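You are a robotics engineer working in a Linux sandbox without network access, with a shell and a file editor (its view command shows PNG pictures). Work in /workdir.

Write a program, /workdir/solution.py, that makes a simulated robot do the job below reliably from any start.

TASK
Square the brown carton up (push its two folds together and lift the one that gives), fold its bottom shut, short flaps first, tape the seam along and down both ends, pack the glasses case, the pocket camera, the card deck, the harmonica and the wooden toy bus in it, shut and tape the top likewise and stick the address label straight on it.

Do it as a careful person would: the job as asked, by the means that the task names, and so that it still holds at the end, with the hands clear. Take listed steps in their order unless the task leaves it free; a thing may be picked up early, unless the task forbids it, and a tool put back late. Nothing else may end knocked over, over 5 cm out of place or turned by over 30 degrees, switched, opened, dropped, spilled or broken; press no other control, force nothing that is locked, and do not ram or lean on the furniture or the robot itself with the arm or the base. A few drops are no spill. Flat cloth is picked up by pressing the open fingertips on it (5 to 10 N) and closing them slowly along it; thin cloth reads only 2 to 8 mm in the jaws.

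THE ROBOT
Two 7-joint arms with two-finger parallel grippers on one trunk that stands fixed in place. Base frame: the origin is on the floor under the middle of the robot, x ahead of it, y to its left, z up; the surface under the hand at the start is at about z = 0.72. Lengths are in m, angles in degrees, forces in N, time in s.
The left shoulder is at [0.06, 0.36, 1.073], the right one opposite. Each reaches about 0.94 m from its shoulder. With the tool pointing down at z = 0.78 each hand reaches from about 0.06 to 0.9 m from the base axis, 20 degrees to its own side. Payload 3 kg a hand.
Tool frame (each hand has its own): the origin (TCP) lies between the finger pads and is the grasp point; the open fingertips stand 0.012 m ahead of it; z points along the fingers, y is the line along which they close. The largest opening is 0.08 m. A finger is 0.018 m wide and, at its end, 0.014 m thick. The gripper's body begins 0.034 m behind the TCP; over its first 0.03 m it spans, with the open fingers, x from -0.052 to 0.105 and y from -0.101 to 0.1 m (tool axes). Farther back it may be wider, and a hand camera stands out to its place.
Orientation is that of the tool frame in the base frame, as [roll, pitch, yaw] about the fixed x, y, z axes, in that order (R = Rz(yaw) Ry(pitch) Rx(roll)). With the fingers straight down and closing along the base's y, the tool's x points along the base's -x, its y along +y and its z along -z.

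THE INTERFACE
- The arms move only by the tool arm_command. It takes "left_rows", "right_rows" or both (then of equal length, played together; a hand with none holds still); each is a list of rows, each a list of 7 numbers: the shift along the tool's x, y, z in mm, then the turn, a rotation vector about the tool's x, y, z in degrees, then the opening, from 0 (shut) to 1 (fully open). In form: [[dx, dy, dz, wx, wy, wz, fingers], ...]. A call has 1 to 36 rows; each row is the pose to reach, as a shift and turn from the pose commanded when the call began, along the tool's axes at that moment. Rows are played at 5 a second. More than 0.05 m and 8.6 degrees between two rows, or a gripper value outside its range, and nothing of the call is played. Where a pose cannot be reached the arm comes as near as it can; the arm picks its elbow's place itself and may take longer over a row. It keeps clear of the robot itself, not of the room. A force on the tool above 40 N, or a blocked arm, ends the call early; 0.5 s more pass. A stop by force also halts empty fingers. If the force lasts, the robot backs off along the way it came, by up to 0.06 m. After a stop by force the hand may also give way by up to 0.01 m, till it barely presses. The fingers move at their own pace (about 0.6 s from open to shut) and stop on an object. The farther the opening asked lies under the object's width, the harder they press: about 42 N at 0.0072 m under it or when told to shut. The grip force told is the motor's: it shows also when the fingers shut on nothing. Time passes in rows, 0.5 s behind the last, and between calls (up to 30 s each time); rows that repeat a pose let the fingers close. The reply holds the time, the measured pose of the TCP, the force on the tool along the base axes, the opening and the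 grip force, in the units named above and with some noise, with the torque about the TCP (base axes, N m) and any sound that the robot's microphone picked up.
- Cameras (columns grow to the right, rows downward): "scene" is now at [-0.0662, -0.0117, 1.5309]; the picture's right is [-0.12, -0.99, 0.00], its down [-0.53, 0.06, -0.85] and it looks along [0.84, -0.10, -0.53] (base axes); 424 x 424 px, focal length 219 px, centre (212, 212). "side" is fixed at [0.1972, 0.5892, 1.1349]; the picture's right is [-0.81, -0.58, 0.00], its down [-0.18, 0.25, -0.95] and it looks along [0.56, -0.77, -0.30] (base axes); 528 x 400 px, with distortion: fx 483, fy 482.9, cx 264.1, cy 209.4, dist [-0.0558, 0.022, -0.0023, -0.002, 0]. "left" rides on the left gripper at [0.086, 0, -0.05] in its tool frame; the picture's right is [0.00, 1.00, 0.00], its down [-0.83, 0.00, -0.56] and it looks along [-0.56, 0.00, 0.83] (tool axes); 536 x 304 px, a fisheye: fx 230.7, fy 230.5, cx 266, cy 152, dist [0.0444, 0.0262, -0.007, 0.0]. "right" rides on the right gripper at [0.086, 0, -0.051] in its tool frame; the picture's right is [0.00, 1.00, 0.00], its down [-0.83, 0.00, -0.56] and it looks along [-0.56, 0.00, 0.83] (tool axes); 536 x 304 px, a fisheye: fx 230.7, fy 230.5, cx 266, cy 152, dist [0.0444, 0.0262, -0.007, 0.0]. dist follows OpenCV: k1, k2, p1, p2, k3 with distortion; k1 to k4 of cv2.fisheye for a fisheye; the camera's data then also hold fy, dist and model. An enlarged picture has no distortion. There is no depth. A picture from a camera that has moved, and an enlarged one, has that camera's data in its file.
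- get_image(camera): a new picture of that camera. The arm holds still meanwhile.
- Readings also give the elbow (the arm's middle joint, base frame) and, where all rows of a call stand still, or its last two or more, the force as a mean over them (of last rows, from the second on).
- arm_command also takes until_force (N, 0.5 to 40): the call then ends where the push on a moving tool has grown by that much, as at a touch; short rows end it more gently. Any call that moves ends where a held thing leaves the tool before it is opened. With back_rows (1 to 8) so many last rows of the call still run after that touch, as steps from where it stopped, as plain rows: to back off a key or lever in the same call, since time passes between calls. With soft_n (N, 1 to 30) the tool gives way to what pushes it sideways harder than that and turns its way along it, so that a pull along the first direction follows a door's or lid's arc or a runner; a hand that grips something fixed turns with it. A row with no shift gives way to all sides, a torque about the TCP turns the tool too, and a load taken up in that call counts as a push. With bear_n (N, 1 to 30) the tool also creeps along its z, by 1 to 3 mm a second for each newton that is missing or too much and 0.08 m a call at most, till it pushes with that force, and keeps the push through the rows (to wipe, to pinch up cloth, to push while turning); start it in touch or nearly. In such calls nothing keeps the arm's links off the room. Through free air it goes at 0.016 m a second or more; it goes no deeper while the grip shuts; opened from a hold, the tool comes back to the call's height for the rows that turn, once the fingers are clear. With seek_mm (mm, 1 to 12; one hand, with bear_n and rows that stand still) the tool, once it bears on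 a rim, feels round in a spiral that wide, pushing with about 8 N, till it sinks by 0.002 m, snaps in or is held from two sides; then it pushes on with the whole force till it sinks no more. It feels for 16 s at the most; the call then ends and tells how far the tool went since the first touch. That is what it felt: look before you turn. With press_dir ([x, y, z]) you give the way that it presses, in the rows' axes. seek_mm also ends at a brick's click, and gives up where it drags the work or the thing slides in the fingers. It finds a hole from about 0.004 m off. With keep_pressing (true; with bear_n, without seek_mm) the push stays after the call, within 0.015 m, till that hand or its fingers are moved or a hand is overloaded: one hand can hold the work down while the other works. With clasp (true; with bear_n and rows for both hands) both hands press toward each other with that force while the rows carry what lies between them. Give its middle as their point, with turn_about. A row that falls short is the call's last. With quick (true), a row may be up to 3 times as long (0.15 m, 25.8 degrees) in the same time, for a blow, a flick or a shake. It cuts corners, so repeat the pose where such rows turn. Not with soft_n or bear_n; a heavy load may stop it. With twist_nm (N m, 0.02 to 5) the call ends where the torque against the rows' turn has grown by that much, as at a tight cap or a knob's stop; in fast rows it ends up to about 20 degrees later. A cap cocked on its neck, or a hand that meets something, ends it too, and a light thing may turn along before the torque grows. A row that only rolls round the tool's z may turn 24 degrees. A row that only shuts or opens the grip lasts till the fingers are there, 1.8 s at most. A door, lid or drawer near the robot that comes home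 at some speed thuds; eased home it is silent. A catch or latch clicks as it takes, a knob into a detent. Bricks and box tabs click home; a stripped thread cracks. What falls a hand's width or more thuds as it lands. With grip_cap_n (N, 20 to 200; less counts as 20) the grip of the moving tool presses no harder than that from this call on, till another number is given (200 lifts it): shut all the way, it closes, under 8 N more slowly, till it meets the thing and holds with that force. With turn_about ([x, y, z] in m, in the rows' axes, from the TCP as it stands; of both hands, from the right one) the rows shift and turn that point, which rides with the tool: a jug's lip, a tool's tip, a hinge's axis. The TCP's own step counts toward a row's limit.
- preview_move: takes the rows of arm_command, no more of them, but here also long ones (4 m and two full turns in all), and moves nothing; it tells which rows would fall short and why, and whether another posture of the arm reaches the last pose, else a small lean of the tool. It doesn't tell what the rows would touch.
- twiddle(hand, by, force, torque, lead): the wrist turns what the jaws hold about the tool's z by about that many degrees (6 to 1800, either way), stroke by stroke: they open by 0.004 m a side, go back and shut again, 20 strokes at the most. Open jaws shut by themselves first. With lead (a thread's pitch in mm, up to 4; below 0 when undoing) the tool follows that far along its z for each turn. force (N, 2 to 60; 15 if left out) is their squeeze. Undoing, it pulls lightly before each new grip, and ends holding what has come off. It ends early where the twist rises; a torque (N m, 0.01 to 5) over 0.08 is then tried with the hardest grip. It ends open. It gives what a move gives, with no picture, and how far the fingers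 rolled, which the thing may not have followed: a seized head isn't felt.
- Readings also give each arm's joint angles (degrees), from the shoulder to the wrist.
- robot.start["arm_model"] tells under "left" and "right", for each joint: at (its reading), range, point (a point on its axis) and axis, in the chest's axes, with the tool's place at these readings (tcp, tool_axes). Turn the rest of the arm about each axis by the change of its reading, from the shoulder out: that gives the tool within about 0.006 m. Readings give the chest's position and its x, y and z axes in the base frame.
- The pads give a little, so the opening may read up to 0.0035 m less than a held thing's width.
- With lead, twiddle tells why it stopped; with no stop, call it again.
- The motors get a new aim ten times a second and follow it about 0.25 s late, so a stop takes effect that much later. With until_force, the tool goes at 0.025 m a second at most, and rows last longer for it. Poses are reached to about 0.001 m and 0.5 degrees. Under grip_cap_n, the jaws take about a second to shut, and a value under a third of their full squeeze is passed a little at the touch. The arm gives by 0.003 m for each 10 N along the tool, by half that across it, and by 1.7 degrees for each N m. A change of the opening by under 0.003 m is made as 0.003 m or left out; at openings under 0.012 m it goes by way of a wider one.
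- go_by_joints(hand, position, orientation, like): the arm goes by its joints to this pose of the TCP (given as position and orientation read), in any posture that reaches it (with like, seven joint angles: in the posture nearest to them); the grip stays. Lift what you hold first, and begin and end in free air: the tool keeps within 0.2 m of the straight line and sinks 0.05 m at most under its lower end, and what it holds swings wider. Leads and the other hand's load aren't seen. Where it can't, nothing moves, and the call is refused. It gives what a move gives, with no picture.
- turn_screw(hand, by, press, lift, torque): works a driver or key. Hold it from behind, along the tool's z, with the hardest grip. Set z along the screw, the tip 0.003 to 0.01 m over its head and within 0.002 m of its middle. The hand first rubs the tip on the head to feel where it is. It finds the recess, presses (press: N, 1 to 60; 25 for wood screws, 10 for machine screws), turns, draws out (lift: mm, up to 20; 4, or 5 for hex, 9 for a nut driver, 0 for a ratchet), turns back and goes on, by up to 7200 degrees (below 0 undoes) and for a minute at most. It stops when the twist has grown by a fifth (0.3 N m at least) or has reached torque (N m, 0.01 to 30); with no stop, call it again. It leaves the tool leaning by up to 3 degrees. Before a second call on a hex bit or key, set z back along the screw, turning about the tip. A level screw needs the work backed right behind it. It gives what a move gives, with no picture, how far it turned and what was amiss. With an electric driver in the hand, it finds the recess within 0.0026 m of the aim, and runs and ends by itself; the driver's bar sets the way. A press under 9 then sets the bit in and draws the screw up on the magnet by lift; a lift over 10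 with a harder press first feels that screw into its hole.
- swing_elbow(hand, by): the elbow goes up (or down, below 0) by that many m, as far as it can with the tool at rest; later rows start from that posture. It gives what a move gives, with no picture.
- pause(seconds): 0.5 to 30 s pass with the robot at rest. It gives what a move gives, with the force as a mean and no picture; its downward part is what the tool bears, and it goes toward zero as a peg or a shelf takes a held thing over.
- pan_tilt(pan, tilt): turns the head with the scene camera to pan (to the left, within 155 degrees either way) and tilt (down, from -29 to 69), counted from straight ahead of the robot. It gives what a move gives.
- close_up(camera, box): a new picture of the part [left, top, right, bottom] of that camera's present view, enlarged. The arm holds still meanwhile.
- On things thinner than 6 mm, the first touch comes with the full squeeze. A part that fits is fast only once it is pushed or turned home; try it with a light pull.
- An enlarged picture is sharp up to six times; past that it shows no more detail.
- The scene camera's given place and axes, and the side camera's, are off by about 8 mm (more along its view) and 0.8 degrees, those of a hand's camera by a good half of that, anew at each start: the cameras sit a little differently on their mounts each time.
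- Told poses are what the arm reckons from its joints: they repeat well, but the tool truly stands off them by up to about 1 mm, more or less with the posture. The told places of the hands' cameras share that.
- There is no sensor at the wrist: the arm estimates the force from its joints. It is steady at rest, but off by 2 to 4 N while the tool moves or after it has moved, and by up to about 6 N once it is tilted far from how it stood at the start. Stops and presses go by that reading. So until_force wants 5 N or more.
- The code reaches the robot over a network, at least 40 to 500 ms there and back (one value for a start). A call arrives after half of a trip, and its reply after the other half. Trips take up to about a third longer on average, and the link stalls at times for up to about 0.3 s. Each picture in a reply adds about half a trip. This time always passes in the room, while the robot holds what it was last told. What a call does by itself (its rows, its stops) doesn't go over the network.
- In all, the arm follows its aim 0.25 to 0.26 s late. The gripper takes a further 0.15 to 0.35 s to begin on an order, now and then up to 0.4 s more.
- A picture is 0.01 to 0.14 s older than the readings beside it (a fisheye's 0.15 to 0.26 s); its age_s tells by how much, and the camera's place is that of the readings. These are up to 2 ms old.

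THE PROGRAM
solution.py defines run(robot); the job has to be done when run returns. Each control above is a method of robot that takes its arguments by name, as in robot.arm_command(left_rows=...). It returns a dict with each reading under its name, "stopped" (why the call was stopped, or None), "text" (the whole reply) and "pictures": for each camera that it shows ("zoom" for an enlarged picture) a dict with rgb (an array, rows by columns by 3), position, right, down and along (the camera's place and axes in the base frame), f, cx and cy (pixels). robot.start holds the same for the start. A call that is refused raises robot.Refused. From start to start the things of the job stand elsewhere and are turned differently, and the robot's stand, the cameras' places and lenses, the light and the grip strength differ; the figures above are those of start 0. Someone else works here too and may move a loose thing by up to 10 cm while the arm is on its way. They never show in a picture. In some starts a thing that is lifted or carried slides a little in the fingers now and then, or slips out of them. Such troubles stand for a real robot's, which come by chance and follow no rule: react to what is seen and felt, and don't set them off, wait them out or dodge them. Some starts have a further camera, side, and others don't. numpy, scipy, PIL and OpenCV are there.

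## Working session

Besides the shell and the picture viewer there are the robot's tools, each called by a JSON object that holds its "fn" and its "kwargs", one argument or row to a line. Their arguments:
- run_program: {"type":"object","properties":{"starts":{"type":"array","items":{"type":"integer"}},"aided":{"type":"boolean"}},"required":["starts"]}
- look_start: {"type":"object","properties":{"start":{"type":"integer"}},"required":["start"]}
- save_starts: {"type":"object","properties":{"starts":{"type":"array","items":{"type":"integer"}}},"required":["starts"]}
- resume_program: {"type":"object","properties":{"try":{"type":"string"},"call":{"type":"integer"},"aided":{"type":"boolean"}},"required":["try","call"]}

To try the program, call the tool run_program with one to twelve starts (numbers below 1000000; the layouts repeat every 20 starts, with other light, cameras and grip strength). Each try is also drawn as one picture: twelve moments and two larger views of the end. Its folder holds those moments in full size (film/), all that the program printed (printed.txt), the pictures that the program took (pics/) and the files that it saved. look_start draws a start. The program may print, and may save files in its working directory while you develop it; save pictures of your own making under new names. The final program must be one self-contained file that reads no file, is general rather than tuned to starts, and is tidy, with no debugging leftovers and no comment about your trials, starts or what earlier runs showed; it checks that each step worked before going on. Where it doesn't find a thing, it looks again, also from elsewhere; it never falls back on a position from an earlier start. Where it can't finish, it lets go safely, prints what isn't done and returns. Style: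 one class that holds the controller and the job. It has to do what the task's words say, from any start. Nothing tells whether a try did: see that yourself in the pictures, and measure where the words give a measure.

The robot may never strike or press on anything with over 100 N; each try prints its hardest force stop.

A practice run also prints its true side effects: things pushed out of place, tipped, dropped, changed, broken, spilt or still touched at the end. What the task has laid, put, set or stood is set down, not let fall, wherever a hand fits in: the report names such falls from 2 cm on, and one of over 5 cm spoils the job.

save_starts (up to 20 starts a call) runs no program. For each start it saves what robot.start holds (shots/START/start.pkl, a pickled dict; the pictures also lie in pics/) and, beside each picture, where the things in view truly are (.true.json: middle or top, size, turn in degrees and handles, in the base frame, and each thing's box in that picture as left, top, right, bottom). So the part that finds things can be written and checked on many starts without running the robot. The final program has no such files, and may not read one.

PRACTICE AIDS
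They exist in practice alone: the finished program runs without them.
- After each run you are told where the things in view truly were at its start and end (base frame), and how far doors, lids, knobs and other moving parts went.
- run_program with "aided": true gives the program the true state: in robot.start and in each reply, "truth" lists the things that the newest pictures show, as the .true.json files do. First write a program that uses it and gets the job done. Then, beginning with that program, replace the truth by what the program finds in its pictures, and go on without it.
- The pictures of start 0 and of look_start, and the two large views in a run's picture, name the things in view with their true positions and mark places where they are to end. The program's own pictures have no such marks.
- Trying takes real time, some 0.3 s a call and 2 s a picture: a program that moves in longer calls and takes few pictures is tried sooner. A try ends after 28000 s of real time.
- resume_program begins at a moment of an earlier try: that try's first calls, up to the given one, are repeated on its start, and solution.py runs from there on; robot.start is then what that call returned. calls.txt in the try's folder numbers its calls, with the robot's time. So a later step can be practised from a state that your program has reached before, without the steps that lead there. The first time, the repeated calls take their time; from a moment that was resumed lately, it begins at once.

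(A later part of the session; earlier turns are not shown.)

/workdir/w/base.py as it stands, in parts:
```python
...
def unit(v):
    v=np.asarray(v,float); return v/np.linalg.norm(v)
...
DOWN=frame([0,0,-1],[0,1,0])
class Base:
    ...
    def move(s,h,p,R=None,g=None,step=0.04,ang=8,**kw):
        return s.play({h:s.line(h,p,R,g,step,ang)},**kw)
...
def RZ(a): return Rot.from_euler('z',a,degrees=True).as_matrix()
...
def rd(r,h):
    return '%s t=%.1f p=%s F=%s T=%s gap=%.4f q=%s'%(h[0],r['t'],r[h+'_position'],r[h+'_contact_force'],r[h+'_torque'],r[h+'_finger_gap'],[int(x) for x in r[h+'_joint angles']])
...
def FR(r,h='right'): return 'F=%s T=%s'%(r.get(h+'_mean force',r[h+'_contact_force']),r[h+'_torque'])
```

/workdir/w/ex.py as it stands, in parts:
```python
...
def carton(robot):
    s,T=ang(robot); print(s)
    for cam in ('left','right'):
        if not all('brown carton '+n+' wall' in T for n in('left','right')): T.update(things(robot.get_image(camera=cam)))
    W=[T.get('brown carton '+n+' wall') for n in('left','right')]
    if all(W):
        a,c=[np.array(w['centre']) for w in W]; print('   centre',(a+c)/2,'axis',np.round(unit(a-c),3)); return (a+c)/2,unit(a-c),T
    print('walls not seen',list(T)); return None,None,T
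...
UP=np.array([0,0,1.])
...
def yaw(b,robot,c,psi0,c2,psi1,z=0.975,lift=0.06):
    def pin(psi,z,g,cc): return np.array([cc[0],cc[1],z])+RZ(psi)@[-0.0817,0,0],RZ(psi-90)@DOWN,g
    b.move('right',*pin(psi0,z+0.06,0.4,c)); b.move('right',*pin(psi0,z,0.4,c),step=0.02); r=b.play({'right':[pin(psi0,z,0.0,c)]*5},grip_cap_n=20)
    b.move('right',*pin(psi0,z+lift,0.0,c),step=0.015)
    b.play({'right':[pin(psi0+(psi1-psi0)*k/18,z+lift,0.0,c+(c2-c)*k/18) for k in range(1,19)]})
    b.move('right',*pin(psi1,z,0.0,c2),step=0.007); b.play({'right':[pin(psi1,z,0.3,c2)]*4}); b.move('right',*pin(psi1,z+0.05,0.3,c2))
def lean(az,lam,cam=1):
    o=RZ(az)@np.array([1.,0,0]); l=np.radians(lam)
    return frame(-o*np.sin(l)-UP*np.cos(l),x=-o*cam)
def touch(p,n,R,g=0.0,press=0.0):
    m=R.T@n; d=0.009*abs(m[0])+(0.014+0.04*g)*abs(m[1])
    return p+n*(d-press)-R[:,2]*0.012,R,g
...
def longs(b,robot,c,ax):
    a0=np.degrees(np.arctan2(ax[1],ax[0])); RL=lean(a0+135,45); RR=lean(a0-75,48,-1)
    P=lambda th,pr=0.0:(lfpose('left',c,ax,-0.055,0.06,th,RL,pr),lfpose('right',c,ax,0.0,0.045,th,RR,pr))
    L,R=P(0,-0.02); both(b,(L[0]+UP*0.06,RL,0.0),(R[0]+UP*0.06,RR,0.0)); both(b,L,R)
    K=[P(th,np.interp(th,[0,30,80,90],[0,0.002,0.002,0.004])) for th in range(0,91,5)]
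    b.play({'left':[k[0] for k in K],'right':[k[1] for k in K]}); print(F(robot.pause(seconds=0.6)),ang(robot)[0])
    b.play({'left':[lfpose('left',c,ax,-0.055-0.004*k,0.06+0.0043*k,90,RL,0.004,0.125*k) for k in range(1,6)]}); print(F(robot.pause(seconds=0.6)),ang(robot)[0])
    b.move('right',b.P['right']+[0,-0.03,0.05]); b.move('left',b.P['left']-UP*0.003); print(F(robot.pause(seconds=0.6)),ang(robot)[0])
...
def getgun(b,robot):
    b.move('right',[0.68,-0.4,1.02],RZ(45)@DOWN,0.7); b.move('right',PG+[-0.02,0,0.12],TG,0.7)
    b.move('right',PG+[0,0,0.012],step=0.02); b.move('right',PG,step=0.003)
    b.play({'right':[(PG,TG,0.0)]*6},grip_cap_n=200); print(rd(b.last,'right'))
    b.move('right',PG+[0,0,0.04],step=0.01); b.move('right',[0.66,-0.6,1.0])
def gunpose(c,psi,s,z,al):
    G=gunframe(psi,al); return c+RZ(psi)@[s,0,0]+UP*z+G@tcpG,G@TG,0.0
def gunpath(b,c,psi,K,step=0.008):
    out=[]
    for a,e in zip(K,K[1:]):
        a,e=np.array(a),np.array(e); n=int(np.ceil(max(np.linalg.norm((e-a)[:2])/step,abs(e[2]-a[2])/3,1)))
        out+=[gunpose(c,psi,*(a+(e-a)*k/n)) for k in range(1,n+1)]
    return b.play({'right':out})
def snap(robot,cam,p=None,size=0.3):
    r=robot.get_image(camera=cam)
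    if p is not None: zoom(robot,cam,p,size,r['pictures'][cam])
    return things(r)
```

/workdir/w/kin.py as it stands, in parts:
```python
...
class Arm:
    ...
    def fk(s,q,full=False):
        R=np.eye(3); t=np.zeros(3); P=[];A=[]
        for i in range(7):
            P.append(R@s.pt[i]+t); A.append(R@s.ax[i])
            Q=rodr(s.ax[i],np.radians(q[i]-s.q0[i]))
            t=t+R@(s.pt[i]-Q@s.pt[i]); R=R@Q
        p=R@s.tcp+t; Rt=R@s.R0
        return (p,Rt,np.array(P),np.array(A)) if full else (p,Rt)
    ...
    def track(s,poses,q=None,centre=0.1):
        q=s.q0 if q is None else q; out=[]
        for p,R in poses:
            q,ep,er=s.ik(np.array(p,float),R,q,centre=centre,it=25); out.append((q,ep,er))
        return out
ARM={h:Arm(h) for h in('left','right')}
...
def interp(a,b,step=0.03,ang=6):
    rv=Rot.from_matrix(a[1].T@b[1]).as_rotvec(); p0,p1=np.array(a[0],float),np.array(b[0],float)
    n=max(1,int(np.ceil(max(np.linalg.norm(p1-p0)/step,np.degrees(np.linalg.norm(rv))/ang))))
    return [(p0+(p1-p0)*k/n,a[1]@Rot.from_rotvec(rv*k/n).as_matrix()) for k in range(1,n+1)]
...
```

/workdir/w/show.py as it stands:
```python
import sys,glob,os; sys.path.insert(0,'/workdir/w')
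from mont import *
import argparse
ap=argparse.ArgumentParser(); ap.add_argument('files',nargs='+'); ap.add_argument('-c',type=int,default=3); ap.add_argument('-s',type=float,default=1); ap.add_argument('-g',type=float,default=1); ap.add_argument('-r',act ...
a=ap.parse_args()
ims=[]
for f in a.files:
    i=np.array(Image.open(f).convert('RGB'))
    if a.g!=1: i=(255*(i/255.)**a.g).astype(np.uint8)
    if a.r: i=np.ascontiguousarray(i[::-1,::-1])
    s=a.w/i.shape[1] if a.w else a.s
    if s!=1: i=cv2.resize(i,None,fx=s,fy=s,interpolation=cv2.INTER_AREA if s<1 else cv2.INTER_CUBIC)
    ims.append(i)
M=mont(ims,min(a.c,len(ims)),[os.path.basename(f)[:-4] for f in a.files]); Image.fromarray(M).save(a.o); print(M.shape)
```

{"fn": "resume_program", "kwargs": {
  "try": "038_start1",
  "call": 152,
  "aided": true
}}

```text
start 1: the program ran to its end; ended at 273 s after 15 calls; force stops 0; side effects: parcel back bottom is still touched; parcel gun is still touched; bed chest drawer5 is still touched; picture: runs/039_start1/film.png
truly, at the start (base frame, m): brown carton middle [0.705, -0.11, 0.731], turned -90.0 degrees; glasses case middle [0.87, 0.12, 0.746], turned -90.0 degrees; brown carton inside top [0.66, -0.11, 0.812], turned -90.0 degrees; pocket camera middle [0.77, 0.195, 0.743], turned -90.0 degrees; card deck middle [0.77, 0.074, 0.738], turned -90.0 degrees; harmonica middle [0.66, 0.12, 0.739], turned -90.0 degrees; wooden toy bus middle [0.695, -0.465, 0.746], turned -90.0 degrees; address label middle [0.825, -0.475, 0.804], turned -90.0 degrees; brown carton back bottom flap middle [0.614, -0.27, 0.74], turned to 0.0 degrees (shut 90.0, open 0.0); brown carton front bottom flap middle [0.614, -0.11, 0.731], turned to 0.0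 degrees (shut 90.0, open 0.0); brown carton left bottom flap middle [0.618, -0.08, 0.737], turned to 0.0 degrees (shut 90.0, open 0.0); brown carton back wall middle [0.705, -0.27, 0.74], turned to 178.0 degrees (shut 90.0, open 0.0); brown carton left wall middle [0.705, -0.08, 0.737], turned to 2.0 degrees (shut 90.0, open 0.0); green work board middle [0.735, -0.21, 0.724], turned -90.0 degrees; brown carton back top flap middle [0.796, -0.27, 0.74], turned to 0.0 degrees (shut 90.0, open 0.0); brown carton left top flap middle [0.792, -0.08, 0.737], turned to 0.0 degrees (shut 90.0, open 0.0)
truly, at the end (base frame, m): brown carton middle [0.735, -0.205, 0.86], turned 12.0 degrees; glasses case middle [0.87, 0.12, 0.746], turned -90.0 degrees; brown carton inside top [0.717, -0.125, 0.905], turned 12.0 degrees; pocket camera middle [0.77, 0.195, 0.743], turned -90.0 degrees; card deck middle [0.77, 0.074, 0.738], turned -90.0 degrees; harmonica middle [0.66, 0.12, 0.739], turned -90.0 degrees; wooden toy bus middle [0.695, -0.465, 0.746], turned -90.0 degrees; address label middle [0.825, -0.475, 0.804], turned -90.0 degrees; brown carton back bottom flap middle [0.709, -0.085, 0.911], turned to 90.3 degrees (shut 90.0, open 0.0); red tape gun middle [0.456, -0.349, 0.958], turned 11.0 degrees; brown carton back wall middle [0.7, -0.045, 0.86], turned to 90.2 degrees (shut 90.0, open 0.0); brown carton right bottom flap middle [0.787, -0.11, 0.907], turned to 90.0 degrees (shut 90.0, open 0.0); brown carton right wall middle [0.827, -0.101, 0.86], turned to 89.8 degrees (shut 90.0, open 0.0); brown carton front bottom flap middle [0.726, -0.165, 0.911], turned to 90.2 degrees (shut 90.0, open 0.0); brown carton left bottom flap middle [0.648, -0.141, 0.907],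 turned to 90.0 degrees (shut 90.0, open 0.0); brown carton back top flap middle [0.7, -0.046, 0.769], turned to 0.7 degrees (shut 90.0, open 0.0)
truly, parts that move: brown carton back bottom flap turns from 90 (shut) to 0 (open) degrees: 0 at the start, 0 to 90.3 on the way, 90.3 at the end; brown carton front bottom flap turns from 90 (shut) to 0 (open) degrees: 0 at the start, 0 to 90.2 on the way, 90.2 at the end; brown carton left bottom flap turns from 90 (shut) to 0 (open) degrees: 0 at the start, 0 to 90 on the way, 90 at the end; brown carton back wall turns from 90 (shut) to 0 (open) degrees: 178 at the start, 90.2 to 178 on the way, 90.2 at the end; brown carton left wall turns from 90 (shut) to 0 (open) degrees: 2 at the start, 2 to 89.8 on the way, 89.8 at the end; brown carton back top flap turns from 90 (shut) to 0 (open) degrees: 0 at the start, 0 to 0.7 on the way, 0.7 at the end; brown carton left top flap turns from 90 (shut) to 0 (open) degrees: 0 at the start, 0 to 0 on the way, 0 at the end; brown carton right bottom flap turns from 90 (shut) to 0 (open) degrees: 90 at the start, 90 to 90 on the way, 90 at the end
-60 F=[2.3, 0.0, -5.3] T=[0.15, 0.42, 0.28]
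-54 F=[2.5, -0.1, -6.0] T=[0.18, 0.45, 0.23]
-50 F=[1.6, -0.3, -5.2] T=[0.16, 0.48, 0.22]
-46 F=[1.8, -0.8, -5.8] T=[0.24, 0.32, 0.19]
-42 F=[-0.7, -1.2, -4.4] T=[0.09, 0.49, 0.38]
NOTE the right wrist leant on something, up to 11 N / heard: snap / stopped in row 5 (right hand): the arm was blocked (hand on something outside); the commanded pose is now the measured one
```

```bash
cd /workdir; python w/show.py $(ls runs/039_start1/pics/*.png | grep -E "zoom" | tail -3) -c 3 -w 520 -g 0.6
```

```text
(520, 1560, 3)
```

View /workdir/w/v.png

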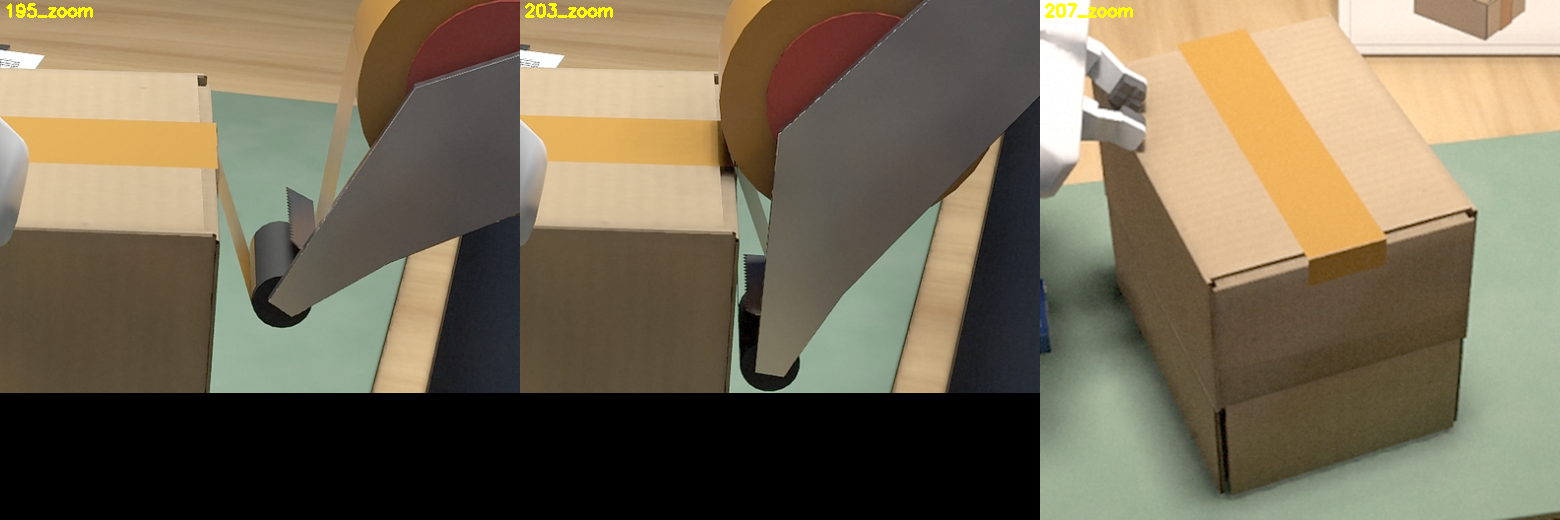

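```bash
cd /workdir
cat w/base.py w/ex.py > solution.py; cat >> solution.py <<'EOF'
def run(robot):
    b=Base(robot); b.g['right']=0.0
    c=np.array([0.709,-0.118,0.9128]); psi=188; ax=RZ(8)@np.array([1.,0,0]); lat=np.cross(UP,ax)
    b.move('left',b.P['left']+UP*0.02); RL=lean(8+80,50)
    b.move('left',*touch(c+lat*0.05+ax*0.04+UP*0.02,UP,RL,0.9)); r=b.move('left',*touch(c+lat*0.05+ax*0.04,UP,RL,0.9,0.005),step=0.005); print(FR(r,'left'))
    al=-80
    b.move('right',*gunpose(c,psi,0.14,0.04,al)); r=b.move('right',*gunpose(c,psi,0.135,-0.06,al),step=0.02); print('air',FR(r))
    for s in(0.126,0.124,0.122,0.120): print(s,FR(b.move('right',*gunpose(c,psi,s,-0.06,al))))
    for z in(-0.07,-0.08,-0.09): print(z,FR(b.move('right',*gunpose(c,psi,0.120,z,al))))
    b.move('right',*gunpose(c,psi,0.15,-0.09,al)); snap(robot,'side',c+[-0.13,-0.02,-0.04],0.18)
    b.move('right',*gunpose(c,psi,0.15,0.06,al),step=0.02)
    al=-68; z=0.010
    b.move('right',*gunpose(c,psi,0.06,0.03,-50)); b.move('right',*gunpose(c,psi,0.06,z,-50),step=0.006)
    gunpath(b,c,psi,[(0.06,z,-50),(0.113,z,-60),(0.122,z-0.002,-68),(0.128,0,-72),(0.128,-0.008,-75),(0.120,-0.010,-75)],0.005); print('edge',FR(b.last))
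    for z in(-0.02,-0.03,-0.04,-0.05): print(z,FR(b.move('right',*gunpose(c,psi,0.120,z,-75))))
    b.move('right',*gunpose(c,psi,0.15,-0.05,-75)); snap(robot,'side',c+[-0.13,-0.02,-0.04],0.18)
    b.move('right',*gunpose(c+[0,-0.08,0],psi,0.15,0.08,-45),step=0.02); b.move('right',b.P['right']+[0.15,-0.12,0.02]); snap(robot,'scene',c+[-0.09,0,-0.03],0.3)
EOF
```

```text
(no output)
```

{"fn": "resume_program", "kwargs": {
  "try": "037_start1",
  "call": 145,
  "aided": true
}}

```text
start 1: the program ran to its end; ended at 285 s after 30 calls; force stops 0; side effects: parcel back bottom is still touched; parcel gun is still touched; picture: runs/040_start1/film.png
truly, at the start (base frame, m): brown carton middle [0.705, -0.11, 0.731], turned -90.0 degrees; glasses case middle [0.87, 0.12, 0.746], turned -90.0 degrees; brown carton inside top [0.66, -0.11, 0.812], turned -90.0 degrees; pocket camera middle [0.77, 0.195, 0.743], turned -90.0 degrees; card deck middle [0.77, 0.074, 0.738], turned -90.0 degrees; harmonica middle [0.66, 0.12, 0.739], turned -90.0 degrees; wooden toy bus middle [0.695, -0.465, 0.746], turned -90.0 degrees; address label middle [0.825, -0.475, 0.804], turned -90.0 degrees; brown carton back bottom flap middle [0.614, -0.27, 0.74], turned to 0.0 degrees (shut 90.0, open 0.0); brown carton front bottom flap middle [0.614, -0.11, 0.731], turned to 0.0 degrees (shut 90.0, open 0.0); brown carton left bottom flap middle [0.618, -0.08, 0.737], turned to 0.0 degrees (shut 90.0, open 0.0); brown carton back wall middle [0.705, -0.27, 0.74], turned to 178.0 degrees (shut 90.0, open 0.0); brown carton left wall middle [0.705, -0.08, 0.737], turned to 2.0 degrees (shut 90.0, open 0.0); green work board middle [0.735, -0.21, 0.724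], turned -90.0 degrees; brown carton back top flap middle [0.796, -0.27, 0.74], turned to 0.0 degrees (shut 90.0, open 0.0); brown carton left top flap middle [0.792, -0.08, 0.737], turned to 0.0 degrees (shut 90.0, open 0.0)
truly, at the end (base frame, m): brown carton middle [0.729, -0.202, 0.86], turned 10.0 degrees; glasses case middle [0.87, 0.12, 0.746], turned -90.0 degrees; brown carton inside top [0.714, -0.122, 0.905], turned 10.0 degrees; pocket camera middle [0.77, 0.195, 0.743], turned -90.0 degrees; card deck middle [0.77, 0.074, 0.738], turned -90.0 degrees; harmonica middle [0.66, 0.12, 0.739], turned -90.0 degrees; wooden toy bus middle [0.695, -0.465, 0.746], turned -90.0 degrees; address label middle [0.825, -0.475, 0.804], turned -90.0 degrees; brown carton back bottom flap middle [0.707, -0.081, 0.911], turned to 90.3 degrees (shut 90.0, open 0.0); brown carton right bottom flap middle [0.785, -0.109, 0.907], turned to 90.0 degrees (shut 90.0, open 0.0); red tape gun middle [0.65, -0.349, 1.148], turned 6.0 degrees; brown carton back wall middle [0.7, -0.041, 0.86], turned to 90.2 degrees (shut 90.0, open 0.0); brown carton front bottom flap middle [0.722, -0.162, 0.911], turned to 90.2 degrees (shut 90.0, open 0.0); brown carton right wall middle [0.825, -0.101, 0.86], turned to 89.8 degrees (shut 90.0, open 0.0); brown carton left bottom flap middle [0.645, -0.135, 0.907], turned to 90.0 degrees (shut 90.0, open 0.0); brown carton back top flap middle [0.7, -0.042, 0.769], turned to 0.7 degrees (shut 90.0, open 0.0)
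truly, parts that move: brown carton back bottom flap turns from 90 (shut) to 0 (open) degrees: 0 at the start, 0 to 90.3 on the way, 90.3 at the end; brown carton front bottom flap turns from 90 (shut) to 0 (open) degrees: 0 at the start, 0 to 90.2 on the way, 90.2 at the end; brown carton left bottom flap turns from 90 (shut) to 0 (open) degrees: 0 at the start, 0 to 90 on the way, 90 at the end; brown carton back wall turns from 90 (shut) to 0 (open) degrees: 178 at the start, 90.2 to 178 on the way, 90.2 at the end; brown carton left wall turns from 90 (shut) to 0 (open) degrees: 2 at the start, 2 to 2 on the way, 2 at the end; brown carton back top flap turns from 90 (shut) to 0 (open) degrees: 0 at the start, 0 to 0.7 on the way, 0.7 at the end; brown carton left top flap turns from 90 (shut) to 0 (open) degrees: 0 at the start, 0 to 0 on the way, 0 at the end; brown carton right bottom flap turns from 90 (shut) to 0 (open) degrees: 90 at the start, 90 to 90 on the way, 90 at the end
F=[-0.1, -0.2, 16.5] T=[0.09, 0.18, -0.14]
air F=[3.2, 0.5, -3.0] T=[-0.01, 0.5, 0.45]
0.126 F=[0.7, -0.2, -3.7] T=[-0.07, 0.52, 0.28]
0.124 F=[-4.7, -0.7, -4.7] T=[0.05, 0.72, 0.27]
0.122 F=[-5.0, -0.5, -4.9] T=[0.01, 0.78, 0.14]
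0.12 F=[-5.1, -1.0, -5.8] T=[-0.01, 0.69, 0.08]
-0.07 F=[-2.6, -2.0, -2.6] T=[-0.04, 0.78, 0.61]
-0.08 F=[-0.8, -0.5, -2.2] T=[-0.12, 0.74, 0.61]
-0.09 F=[-2.9, -1.5, -2.7] T=[-0.1, 0.7, 0.48]
NOTE heard: rip
NOTE heard: rip, rip
edge F=[-1.6, -1.7, -4.6] T=[-0.01, 0.91, 0.5]
-0.02 F=[-1.4, -1.0, -1.7] T=[-0.2, 0.81, 0.43]
-0.03 F=[-0.9, -0.9, -3.1] T=[0.09, 0.78, 0.61]
NOTE heard: rip
-0.04 F=[-1.9, -1.9, -2.3] T=[-0.02, 0.75, 0.54]
-0.05 F=[-1.2, -0.3, -3.0] T=[-0.13, 0.69, 0.56]
NOTE heard: snap
```

```bash
cd /workdir; python w/show.py $(ls runs/040_start1/pics/*.png | grep -E "zoom" | tail -3) -c 3 -w 480 -g 0.6
```

```text
(480, 1440, 3)
```

View /workdir/w/v.png

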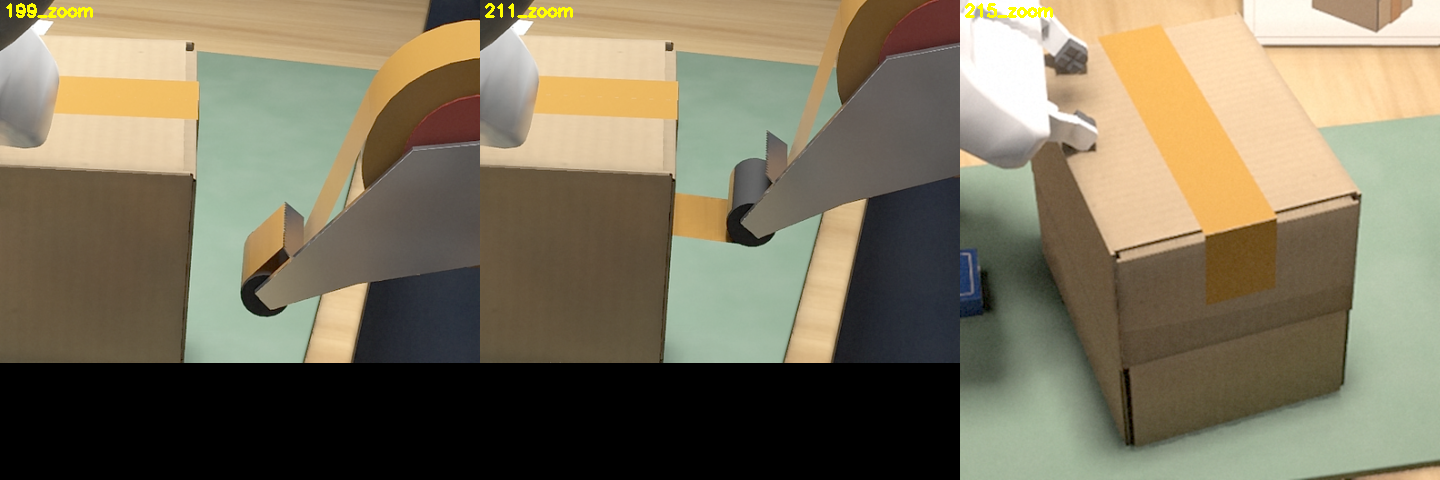

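```bash
cd /workdir
cat > w/k3.py <<'EOF'
from kin import *
exec(open('/workdir/w/ex.py').read())
A=ARM['right']
def run(c,psi,a1,v=False):
    q=np.array([-2,15,-21,117,24,33,-40.]); cur=A.fk(q); Q=[];E=[];W=[];D=[]
    K=[gunpose(c+[0,-0.12,0],psi,-0.13,0.06,-25)[:2]]+[gunpose(c,psi,*k)[:2] for k in((-0.14,0.02,0),(-0.135,-0.05,a1),(-0.12,0,a1),(-0.11,0.008,a1),(0,0.008,-15),(0.11,0.008,-55),(0.128,-0.008,-72),(0.12,-0.055,-72))]
    for i,k in enumerate(K):
        o=A.track(interp(cur,k),q); q=o[-1][0]; cur=k
        o=o if i else o[-1:]
        Q+=[x[0] for x in o]; E+=[x[1] for x in o]
        P=A.fk(q,True)[2]; W.append(P[5]); D.append(np.linalg.norm(P[5]-P[0]))
        if v: print(np.round(k[0],3),np.round(q),np.round(P[3],2),np.round(P[5],2))
    Q=np.array(Q); m=np.minimum(Q-A.rng[:,0],A.rng[:,1]-Q).min(0)
    return 'err %2.0f d %.3f margin %s step %2.0f q4 %3.0f-%3.0f |q6| %2.0f wy %.2f'%(max(E)*1e3,max(D),np.round(m).astype(int),np.abs(np.diff(Q,axis=0)).max(),Q[:,3].min(),Q[:,3].max(),np.abs(Q[:,5]).min(),W[-1][1])
if __name__=='__main__':
  for psi in (140,155,165,175):
    for c in ((.67,-.12),(.67,-.18),(.70,-.16)):
        for top in (.913,.833):
            print(psi,c,top,run(np.array([*c,top]),psi,15))
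EOF
cd w; python k3.py
```

```text
140 (0.67, -0.12) 0.913 err 21 d 0.614 margin [115   3  63  36   3  51  37] step 58 q4  90-138 |q6| 18 wy 0.05
140 (0.67, -0.12) 0.833 err 34 d 0.618 margin [22  3 77 35  3 46 46] step 102 q4  89-139 |q6| 13 wy 0.06
140 (0.67, -0.18) 0.913 err 27 d 0.617 margin [121   3  62  26   3  58  37] step 39 q4  89-148 |q6| 25 wy -0.01
140 (0.67, -0.18) 0.833 err 41 d 0.620 margin [118   3  55  27   3  51  45] step 91 q4  88-147 |q6| 18 wy 0.01
140 (0.7, -0.16) 0.913 err 26 d 0.642 margin [113   3  64  32   3  56  34] step 55 q4  81-142 |q6| 23 wy 0.01
140 (0.7, -0.16) 0.833 err 40 d 0.645 margin [24  3 79 34  3 52 42] step 104 q4  80-140 |q6| 19 wy 0.03
155 (0.67, -0.12) 0.913 err 41 d 0.670 margin [39  3 54 17  3 66 31] step 181 q4  69-157 |q6| 33 wy -0.21
155 (0.67, -0.12) 0.833 err 17 d 0.672 margin [110  18  90  20   3  73  38] step 80 q4  69-154 |q6| 40 wy -0.19
155 (0.67, -0.18) 0.913 err 24 d 0.673 margin [50 33 63 11  3 71 32] step 96 q4  68-163 |q6| 38 wy -0.25
155 (0.67, -0.18) 0.833 err  2 d 0.675 margin [39 35 47 13  3 78 39] step 105 q4  68-161 |q6| 45 wy -0.25
155 (0.7, -0.16) 0.913 err 21 d 0.698 margin [44 38 62 16  3 69 27] step 107 q4  55-158 |q6| 36 wy -0.23
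155 (0.7, -0.16) 0.833 err  4 d 0.699 margin [107  37  86  19   3  76  33] step 71 q4  54-155 |q6| 43 wy -0.22
165 (0.67, -0.12) 0.913 err  0 d 0.707 margin [140  40 148   8   3  76  26] step 13 q4  49-166 |q6| 43 wy -0.20
165 (0.67, -0.12) 0.833 err  0 d 0.708 margin [146  33 143   9   4  82  32] step 13 q4  48-165 |q6| 49 wy -0.21
165 (0.67, -0.18) 0.913 err  0 d 0.708 margin [107  39 131   3  17  80  27] step 33 q4  47-171 |q6| 47 wy -0.26
165 (0.67, -0.18) 0.833 err  0 d 0.709 margin [149  33 152   4  15  87  33] step 13 q4  46-170 |q6| 54 wy -0.27
165 (0.7, -0.16) 0.913 err 15 d 0.719 margin [128  18 117   7  12  83  12] step 22 q4  13-167 |q6| 50 wy -0.24
165 (0.7, -0.16) 0.833 err 16 d 0.718 margin [135  15 115  10  15  80  20] step 19 q4  16-164 |q6| 47 wy -0.26
175 (0.67, -0.12) 0.913 err 24 d 0.719 margin [109  21  97   3  29  84  11] step 45 q4  22-171 |q6| 51 wy -0.27
175 (0.67, -0.12) 0.833 err 363 d 0.719 margin [154   3 115   3  74  71  15] step 29 q4   9- 98 |q6| 73 wy -0.27
175 (0.67, -0.18) 0.913 err 24 d 0.719 margin [79 22 80  3 45 65 12] step 72 q4  22-171 |q6| 32 wy -0.33
175 (0.67, -0.18) 0.833 err 365 d 0.719 margin [149   3 114   3  74  61  17] step 29 q4   9- 96 |q6| 77 wy -0.39
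175 (0.7, -0.16) 0.913 err 350 d 0.719 margin [148   3  95   3  70  64   8] step 45 q4   9- 85 |q6| 77 wy -0.35
175 (0.7, -0.16) 0.833 err 50 d 0.718 margin [81 12 68 13 50 50 14] step 22 q4  20-161 |q6| 17 wy -0.32
```

```bash
cd /workdir
sed -i "s/RR=lean(a0-75,48,-1)/RR=lean(a0-65,48,-1)/; s/lfpose('right',c,ax,0.0,0.045,th,RR,pr)/lfpose('right',c,ax,-0.025,0.045,th,RR,pr)/" w/ex.py
cat w/base.py w/ex.py > solution.py; cat >> solution.py <<'EOF'
def run(robot):
    b=Base(robot)
    c,n,T=carton(robot)
    yaw(b,robot,c*[1,1,0],np.degrees(np.arctan2(n[1],n[0]))-90,np.array([0.672,-0.15,0]),77)
    b.move('right',[0.72,-0.28,1.05],RZ(90)@DOWN,0.0)
    c,n,T=carton(robot); c[2]=0.911; n=unit([-n[0],-n[1],0])
    longs(b,robot,c,n); print(rd(b.last,'left'))
    b.move('left',b.P['left']-UP*0.002)
    c,n,T=carton(robot); c[2]=0.9128; psi=np.degrees(np.arctan2(n[1],n[0]))%360
    getgun(b,robot)
    b.move('right',*gunpose(c+[0,-0.15,0],psi,-0.13,0.06,-25)); b.move('right',*gunpose(c,psi,-0.14,0.03,0))
    al=10
    gunpath(b,c,psi,[(-0.14,0.03,0),(-0.133,-0.045,al)],0.015); print(rd(b.last,'right'))
    for s in(-0.124,-0.121,-0.118,-0.116): print(s,FR(b.move('right',*gunpose(c,psi,s,-0.045,al))),b.last['right_finger_gap'])
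    for z in(-0.035,-0.025,-0.015,-0.005): print(z,FR(b.move('right',*gunpose(c,psi,-0.116,z,al))),b.last['right_finger_gap'])
    snap(robot,'side',c+[0.12,-0.02,0],0.16)
EOF
```

```text
(no output)
```

{"fn": "resume_program", "kwargs": {
  "try": "030_start1",
  "call": 43,
  "aided": true
}}

```text
start 1: the program ran to its end; ended at 185 s after 46 calls; force stops 0; side effects: parcel back bottom is still touched; parcel front bottom is still touched; parcel gun is still touched; picture: runs/041_start1/film.png
truly, at the start (base frame, m): brown carton middle [0.705, -0.11, 0.731], turned -90.0 degrees; glasses case middle [0.87, 0.12, 0.746], turned -90.0 degrees; brown carton inside top [0.66, -0.11, 0.812], turned -90.0 degrees; pocket camera middle [0.77, 0.195, 0.743], turned -90.0 degrees; card deck middle [0.77, 0.074, 0.738], turned -90.0 degrees; harmonica middle [0.66, 0.12, 0.739], turned -90.0 degrees; wooden toy bus middle [0.695, -0.465, 0.746], turned -90.0 degrees; address label middle [0.825, -0.475, 0.804], turned -90.0 degrees; brown carton back bottom flap middle [0.614, -0.27, 0.74], turned to 0.0 degrees (shut 90.0, open 0.0); brown carton front bottom flap middle [0.614, -0.11, 0.731], turned to 0.0 degrees (shut 90.0, open 0.0); brown carton left bottom flap middle [0.618, -0.08, 0.737], turned to 0.0 degrees (shut 90.0, open 0.0); brown carton back wall middle [0.705, -0.27, 0.74], turned to 178.0 degrees (shut 90.0, open 0.0); brown carton left wall middle [0.705, -0.08, 0.737], turned to 2.0 degrees (shut 90.0, open 0.0); green work board middle [0.735, -0.21, 0.724], turned -90.0 degrees; brown carton back top flap middle [0.796, -0.27, 0.74], turned to 0.0 degrees (shut 90.0, open 0.0); brown carton left top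 flap middle [0.792, -0.08, 0.737], turned to 0.0 degrees (shut 90.0, open 0.0)
truly, at the end (base frame, m): brown carton middle [0.654, -0.236, 0.86], turned -8.0 degrees; glasses case middle [0.87, 0.12, 0.746], turned -90.0 degrees; pocket camera middle [0.77, 0.195, 0.743], turned -90.0 degrees; card deck middle [0.77, 0.074, 0.738], turned -90.0 degrees; harmonica middle [0.66, 0.12, 0.739], turned -90.0 degrees; wooden toy bus middle [0.695, -0.465, 0.746], turned -90.0 degrees; address label middle [0.825, -0.475, 0.804], turned -90.0 degrees; brown carton left bottom flap middle [0.593, -0.144, 0.907], turned to 90.0 degrees (shut 90.0, open 0.0); brown carton back bottom flap middle [0.666, -0.113, 0.911], turned to 90.3 degrees (shut 90.0, open 0.0); red tape gun middle [0.856, -0.18, 1.037], turned 178.0 degrees; brown carton left wall middle [0.552, -0.139, 0.86], turned to 91.7 degrees (shut 90.0, open 0.0); brown carton front bottom flap middle [0.66, -0.196, 0.911], turned to 90.3 degrees (shut 90.0, open 0.0); brown carton back wall middle [0.672, -0.073, 0.861], turned to 88.3 degrees (shut 90.0, open 0.0); brown carton right bottom flap middle [0.733, -0.166, 0.908], turned to 90.0 degrees (shut 90.0, open 0.0); brown carton left top flap middle [0.553, -0.139, 0.773], turned to -0.2 degrees (shut 90.0, open 0.0); brown carton back top flap middle [0.673, -0.071, 0.77], turned to -1.8 degrees (shut 90.0, open 0.0)
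truly, parts that move: brown carton back bottom flap turns from 90 (shut) to 0 (open) degrees: 0 at the start, 0 to 90.3 on the way, 90.3 at the end; brown carton front bottom flap turns from 90 (shut) to 0 (open) degrees: 0 at the start, -3 to 90.3 on the way, 90.3 at the end; brown carton left bottom flap turns from 90 (shut) to 0 (open) degrees: 0 at the start, 0 to 146.2 on the way, 90 at the end; brown carton back wall turns from 90 (shut) to 0 (open) degrees: 178 at the start, 46.2 to 178 on the way, 88.3 at the end; brown carton left wall turns from 90 (shut) to 0 (open) degrees: 2 at the start, 2 to 133.8 on the way, 91.7 at the end; brown carton back top flap turns from 90 (shut) to 0 (open) degrees: 0 at the start, -2 to 0.2 on the way, -1.8 at the end; brown carton left top flap turns from 90 (shut) to 0 (open) degrees: 0 at the start, -0.2 to 0 on the way, -0.2 at the end; brown carton front top flap turns from 90 (shut) to 0 (open) degrees: 0 at the start, 0 to 2 on the way, 2 at the end
babofl=0.4 batofl=0.2 bawa=90.8 frbofl=0 frtofl=0.9 lebofl=88.5 lewa=89.2 ribofl=88.8 | [0.598, -0.126, 0.86] yaw -91.0 tilt 90
   centre [ 0.68   -0.1285  0.86  ] axis [0.018 1.    0.   ]
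babofl=0.4 bawa=92.4 frbofl=-0 frtofl=0.7 lebofl=88.4 lewa=87.6 ribofl=88.7 riwa=87.6 | [0.651, -0.229, 0.86] yaw -13.0 tilt 90
   centre [ 0.672  -0.1495  0.86  ] axis [-0.976  0.219  0.   ]
FL=[0.77, 1.74, 9.93] FR=[2.6, -1.33, 7.32] babofl=90.3 bawa=92.4 frbofl=89.3 frtofl=2 lebofl=90.1 lewa=87.6 ribofl=90.1 riwa=87.6 | [0.659, -0.224, 0.86] yaw -7.0 tilt 90
FL=[4.79, 1.59, 7.73] FR=[2.94, -1.21, 5.07] babofl=90.3 bawa=88.2 frbofl=90.3 lebofl=90 letofl=-0.2 lewa=91.8 ribofl=90 riwa=91.8 | [0.657, -0.235, 0.86] yaw -8.0 tilt 90
FL=[3.99, 1.01, 12.8] FR=[1.5, -0.71, -0.57] babofl=90.3 bawa=88.2 frbofl=90.3 lebofl=90 letofl=-0.2 lewa=91.8 ribofl=90 riwa=91.8 | [0.656, -0.235, 0.86] yaw -8.0 tilt 90
l t=151.5 p=[0.5944, -0.1245, 0.9279] F=[4.0, 1.1, 12.9] T=[0.1, -0.1, -0.16] gap=0.0495 q=[18, 36, 33, 107, 61, -7, 96]
babofl=90.3 bawa=88.2 frbofl=90.3 lebofl=90 letofl=-0.2 lewa=91.8 ribofl=90 riwa=91.8 | [0.656, -0.235, 0.86] yaw -8.0 tilt 90
   centre [ 0.665  -0.1535  0.86  ] axis [-0.99   0.138  0.   ]
r t=165.0 p=[0.6795, -0.6207, 0.7566] F=[-1.2, -0.5, 3.1] T=[-0.27, 0.41, -0.06] gap=0.0218 q=[-16, 46, -4, 105, 42, 14, -58]
r t=177.7 p=[0.8614, -0.1772, 1.0482] F=[2.6, -0.9, -4.4] T=[0.19, 0.25, 0.35] gap=0.0218 q=[1, 58, -2, 48, 74, 81, 86]
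NOTE heard: rip
-0.124 F=[6.3, -0.5, -5.3] T=[0.3, -0.12, 0.55] 0.0218
-0.121 F=[8.2, -1.0, -5.3] T=[0.17, -0.59, 0.63] 0.0218
-0.118 F=[9.4, -0.6, -3.7] T=[0.18, -0.63, 0.56] 0.0222
-0.116 F=[9.8, -1.6, -3.2] T=[0.05, -0.69, 0.54] 0.0222
NOTE heard: rip
-0.035 F=[7.5, -1.3, -6.6] T=[0.23, -0.64, 0.35] 0.0222
-0.025 F=[6.0, -0.7, -5.4] T=[0.07, -0.64, 0.11] 0.0222
NOTE heard: rip
-0.015 F=[7.1, -1.3, -6.7] T=[0.3, -0.52, 0.37] 0.0222
-0.005 F=[6.8, -0.7, -6.0] T=[0.16, -0.52, 0.35] 0.0222
```

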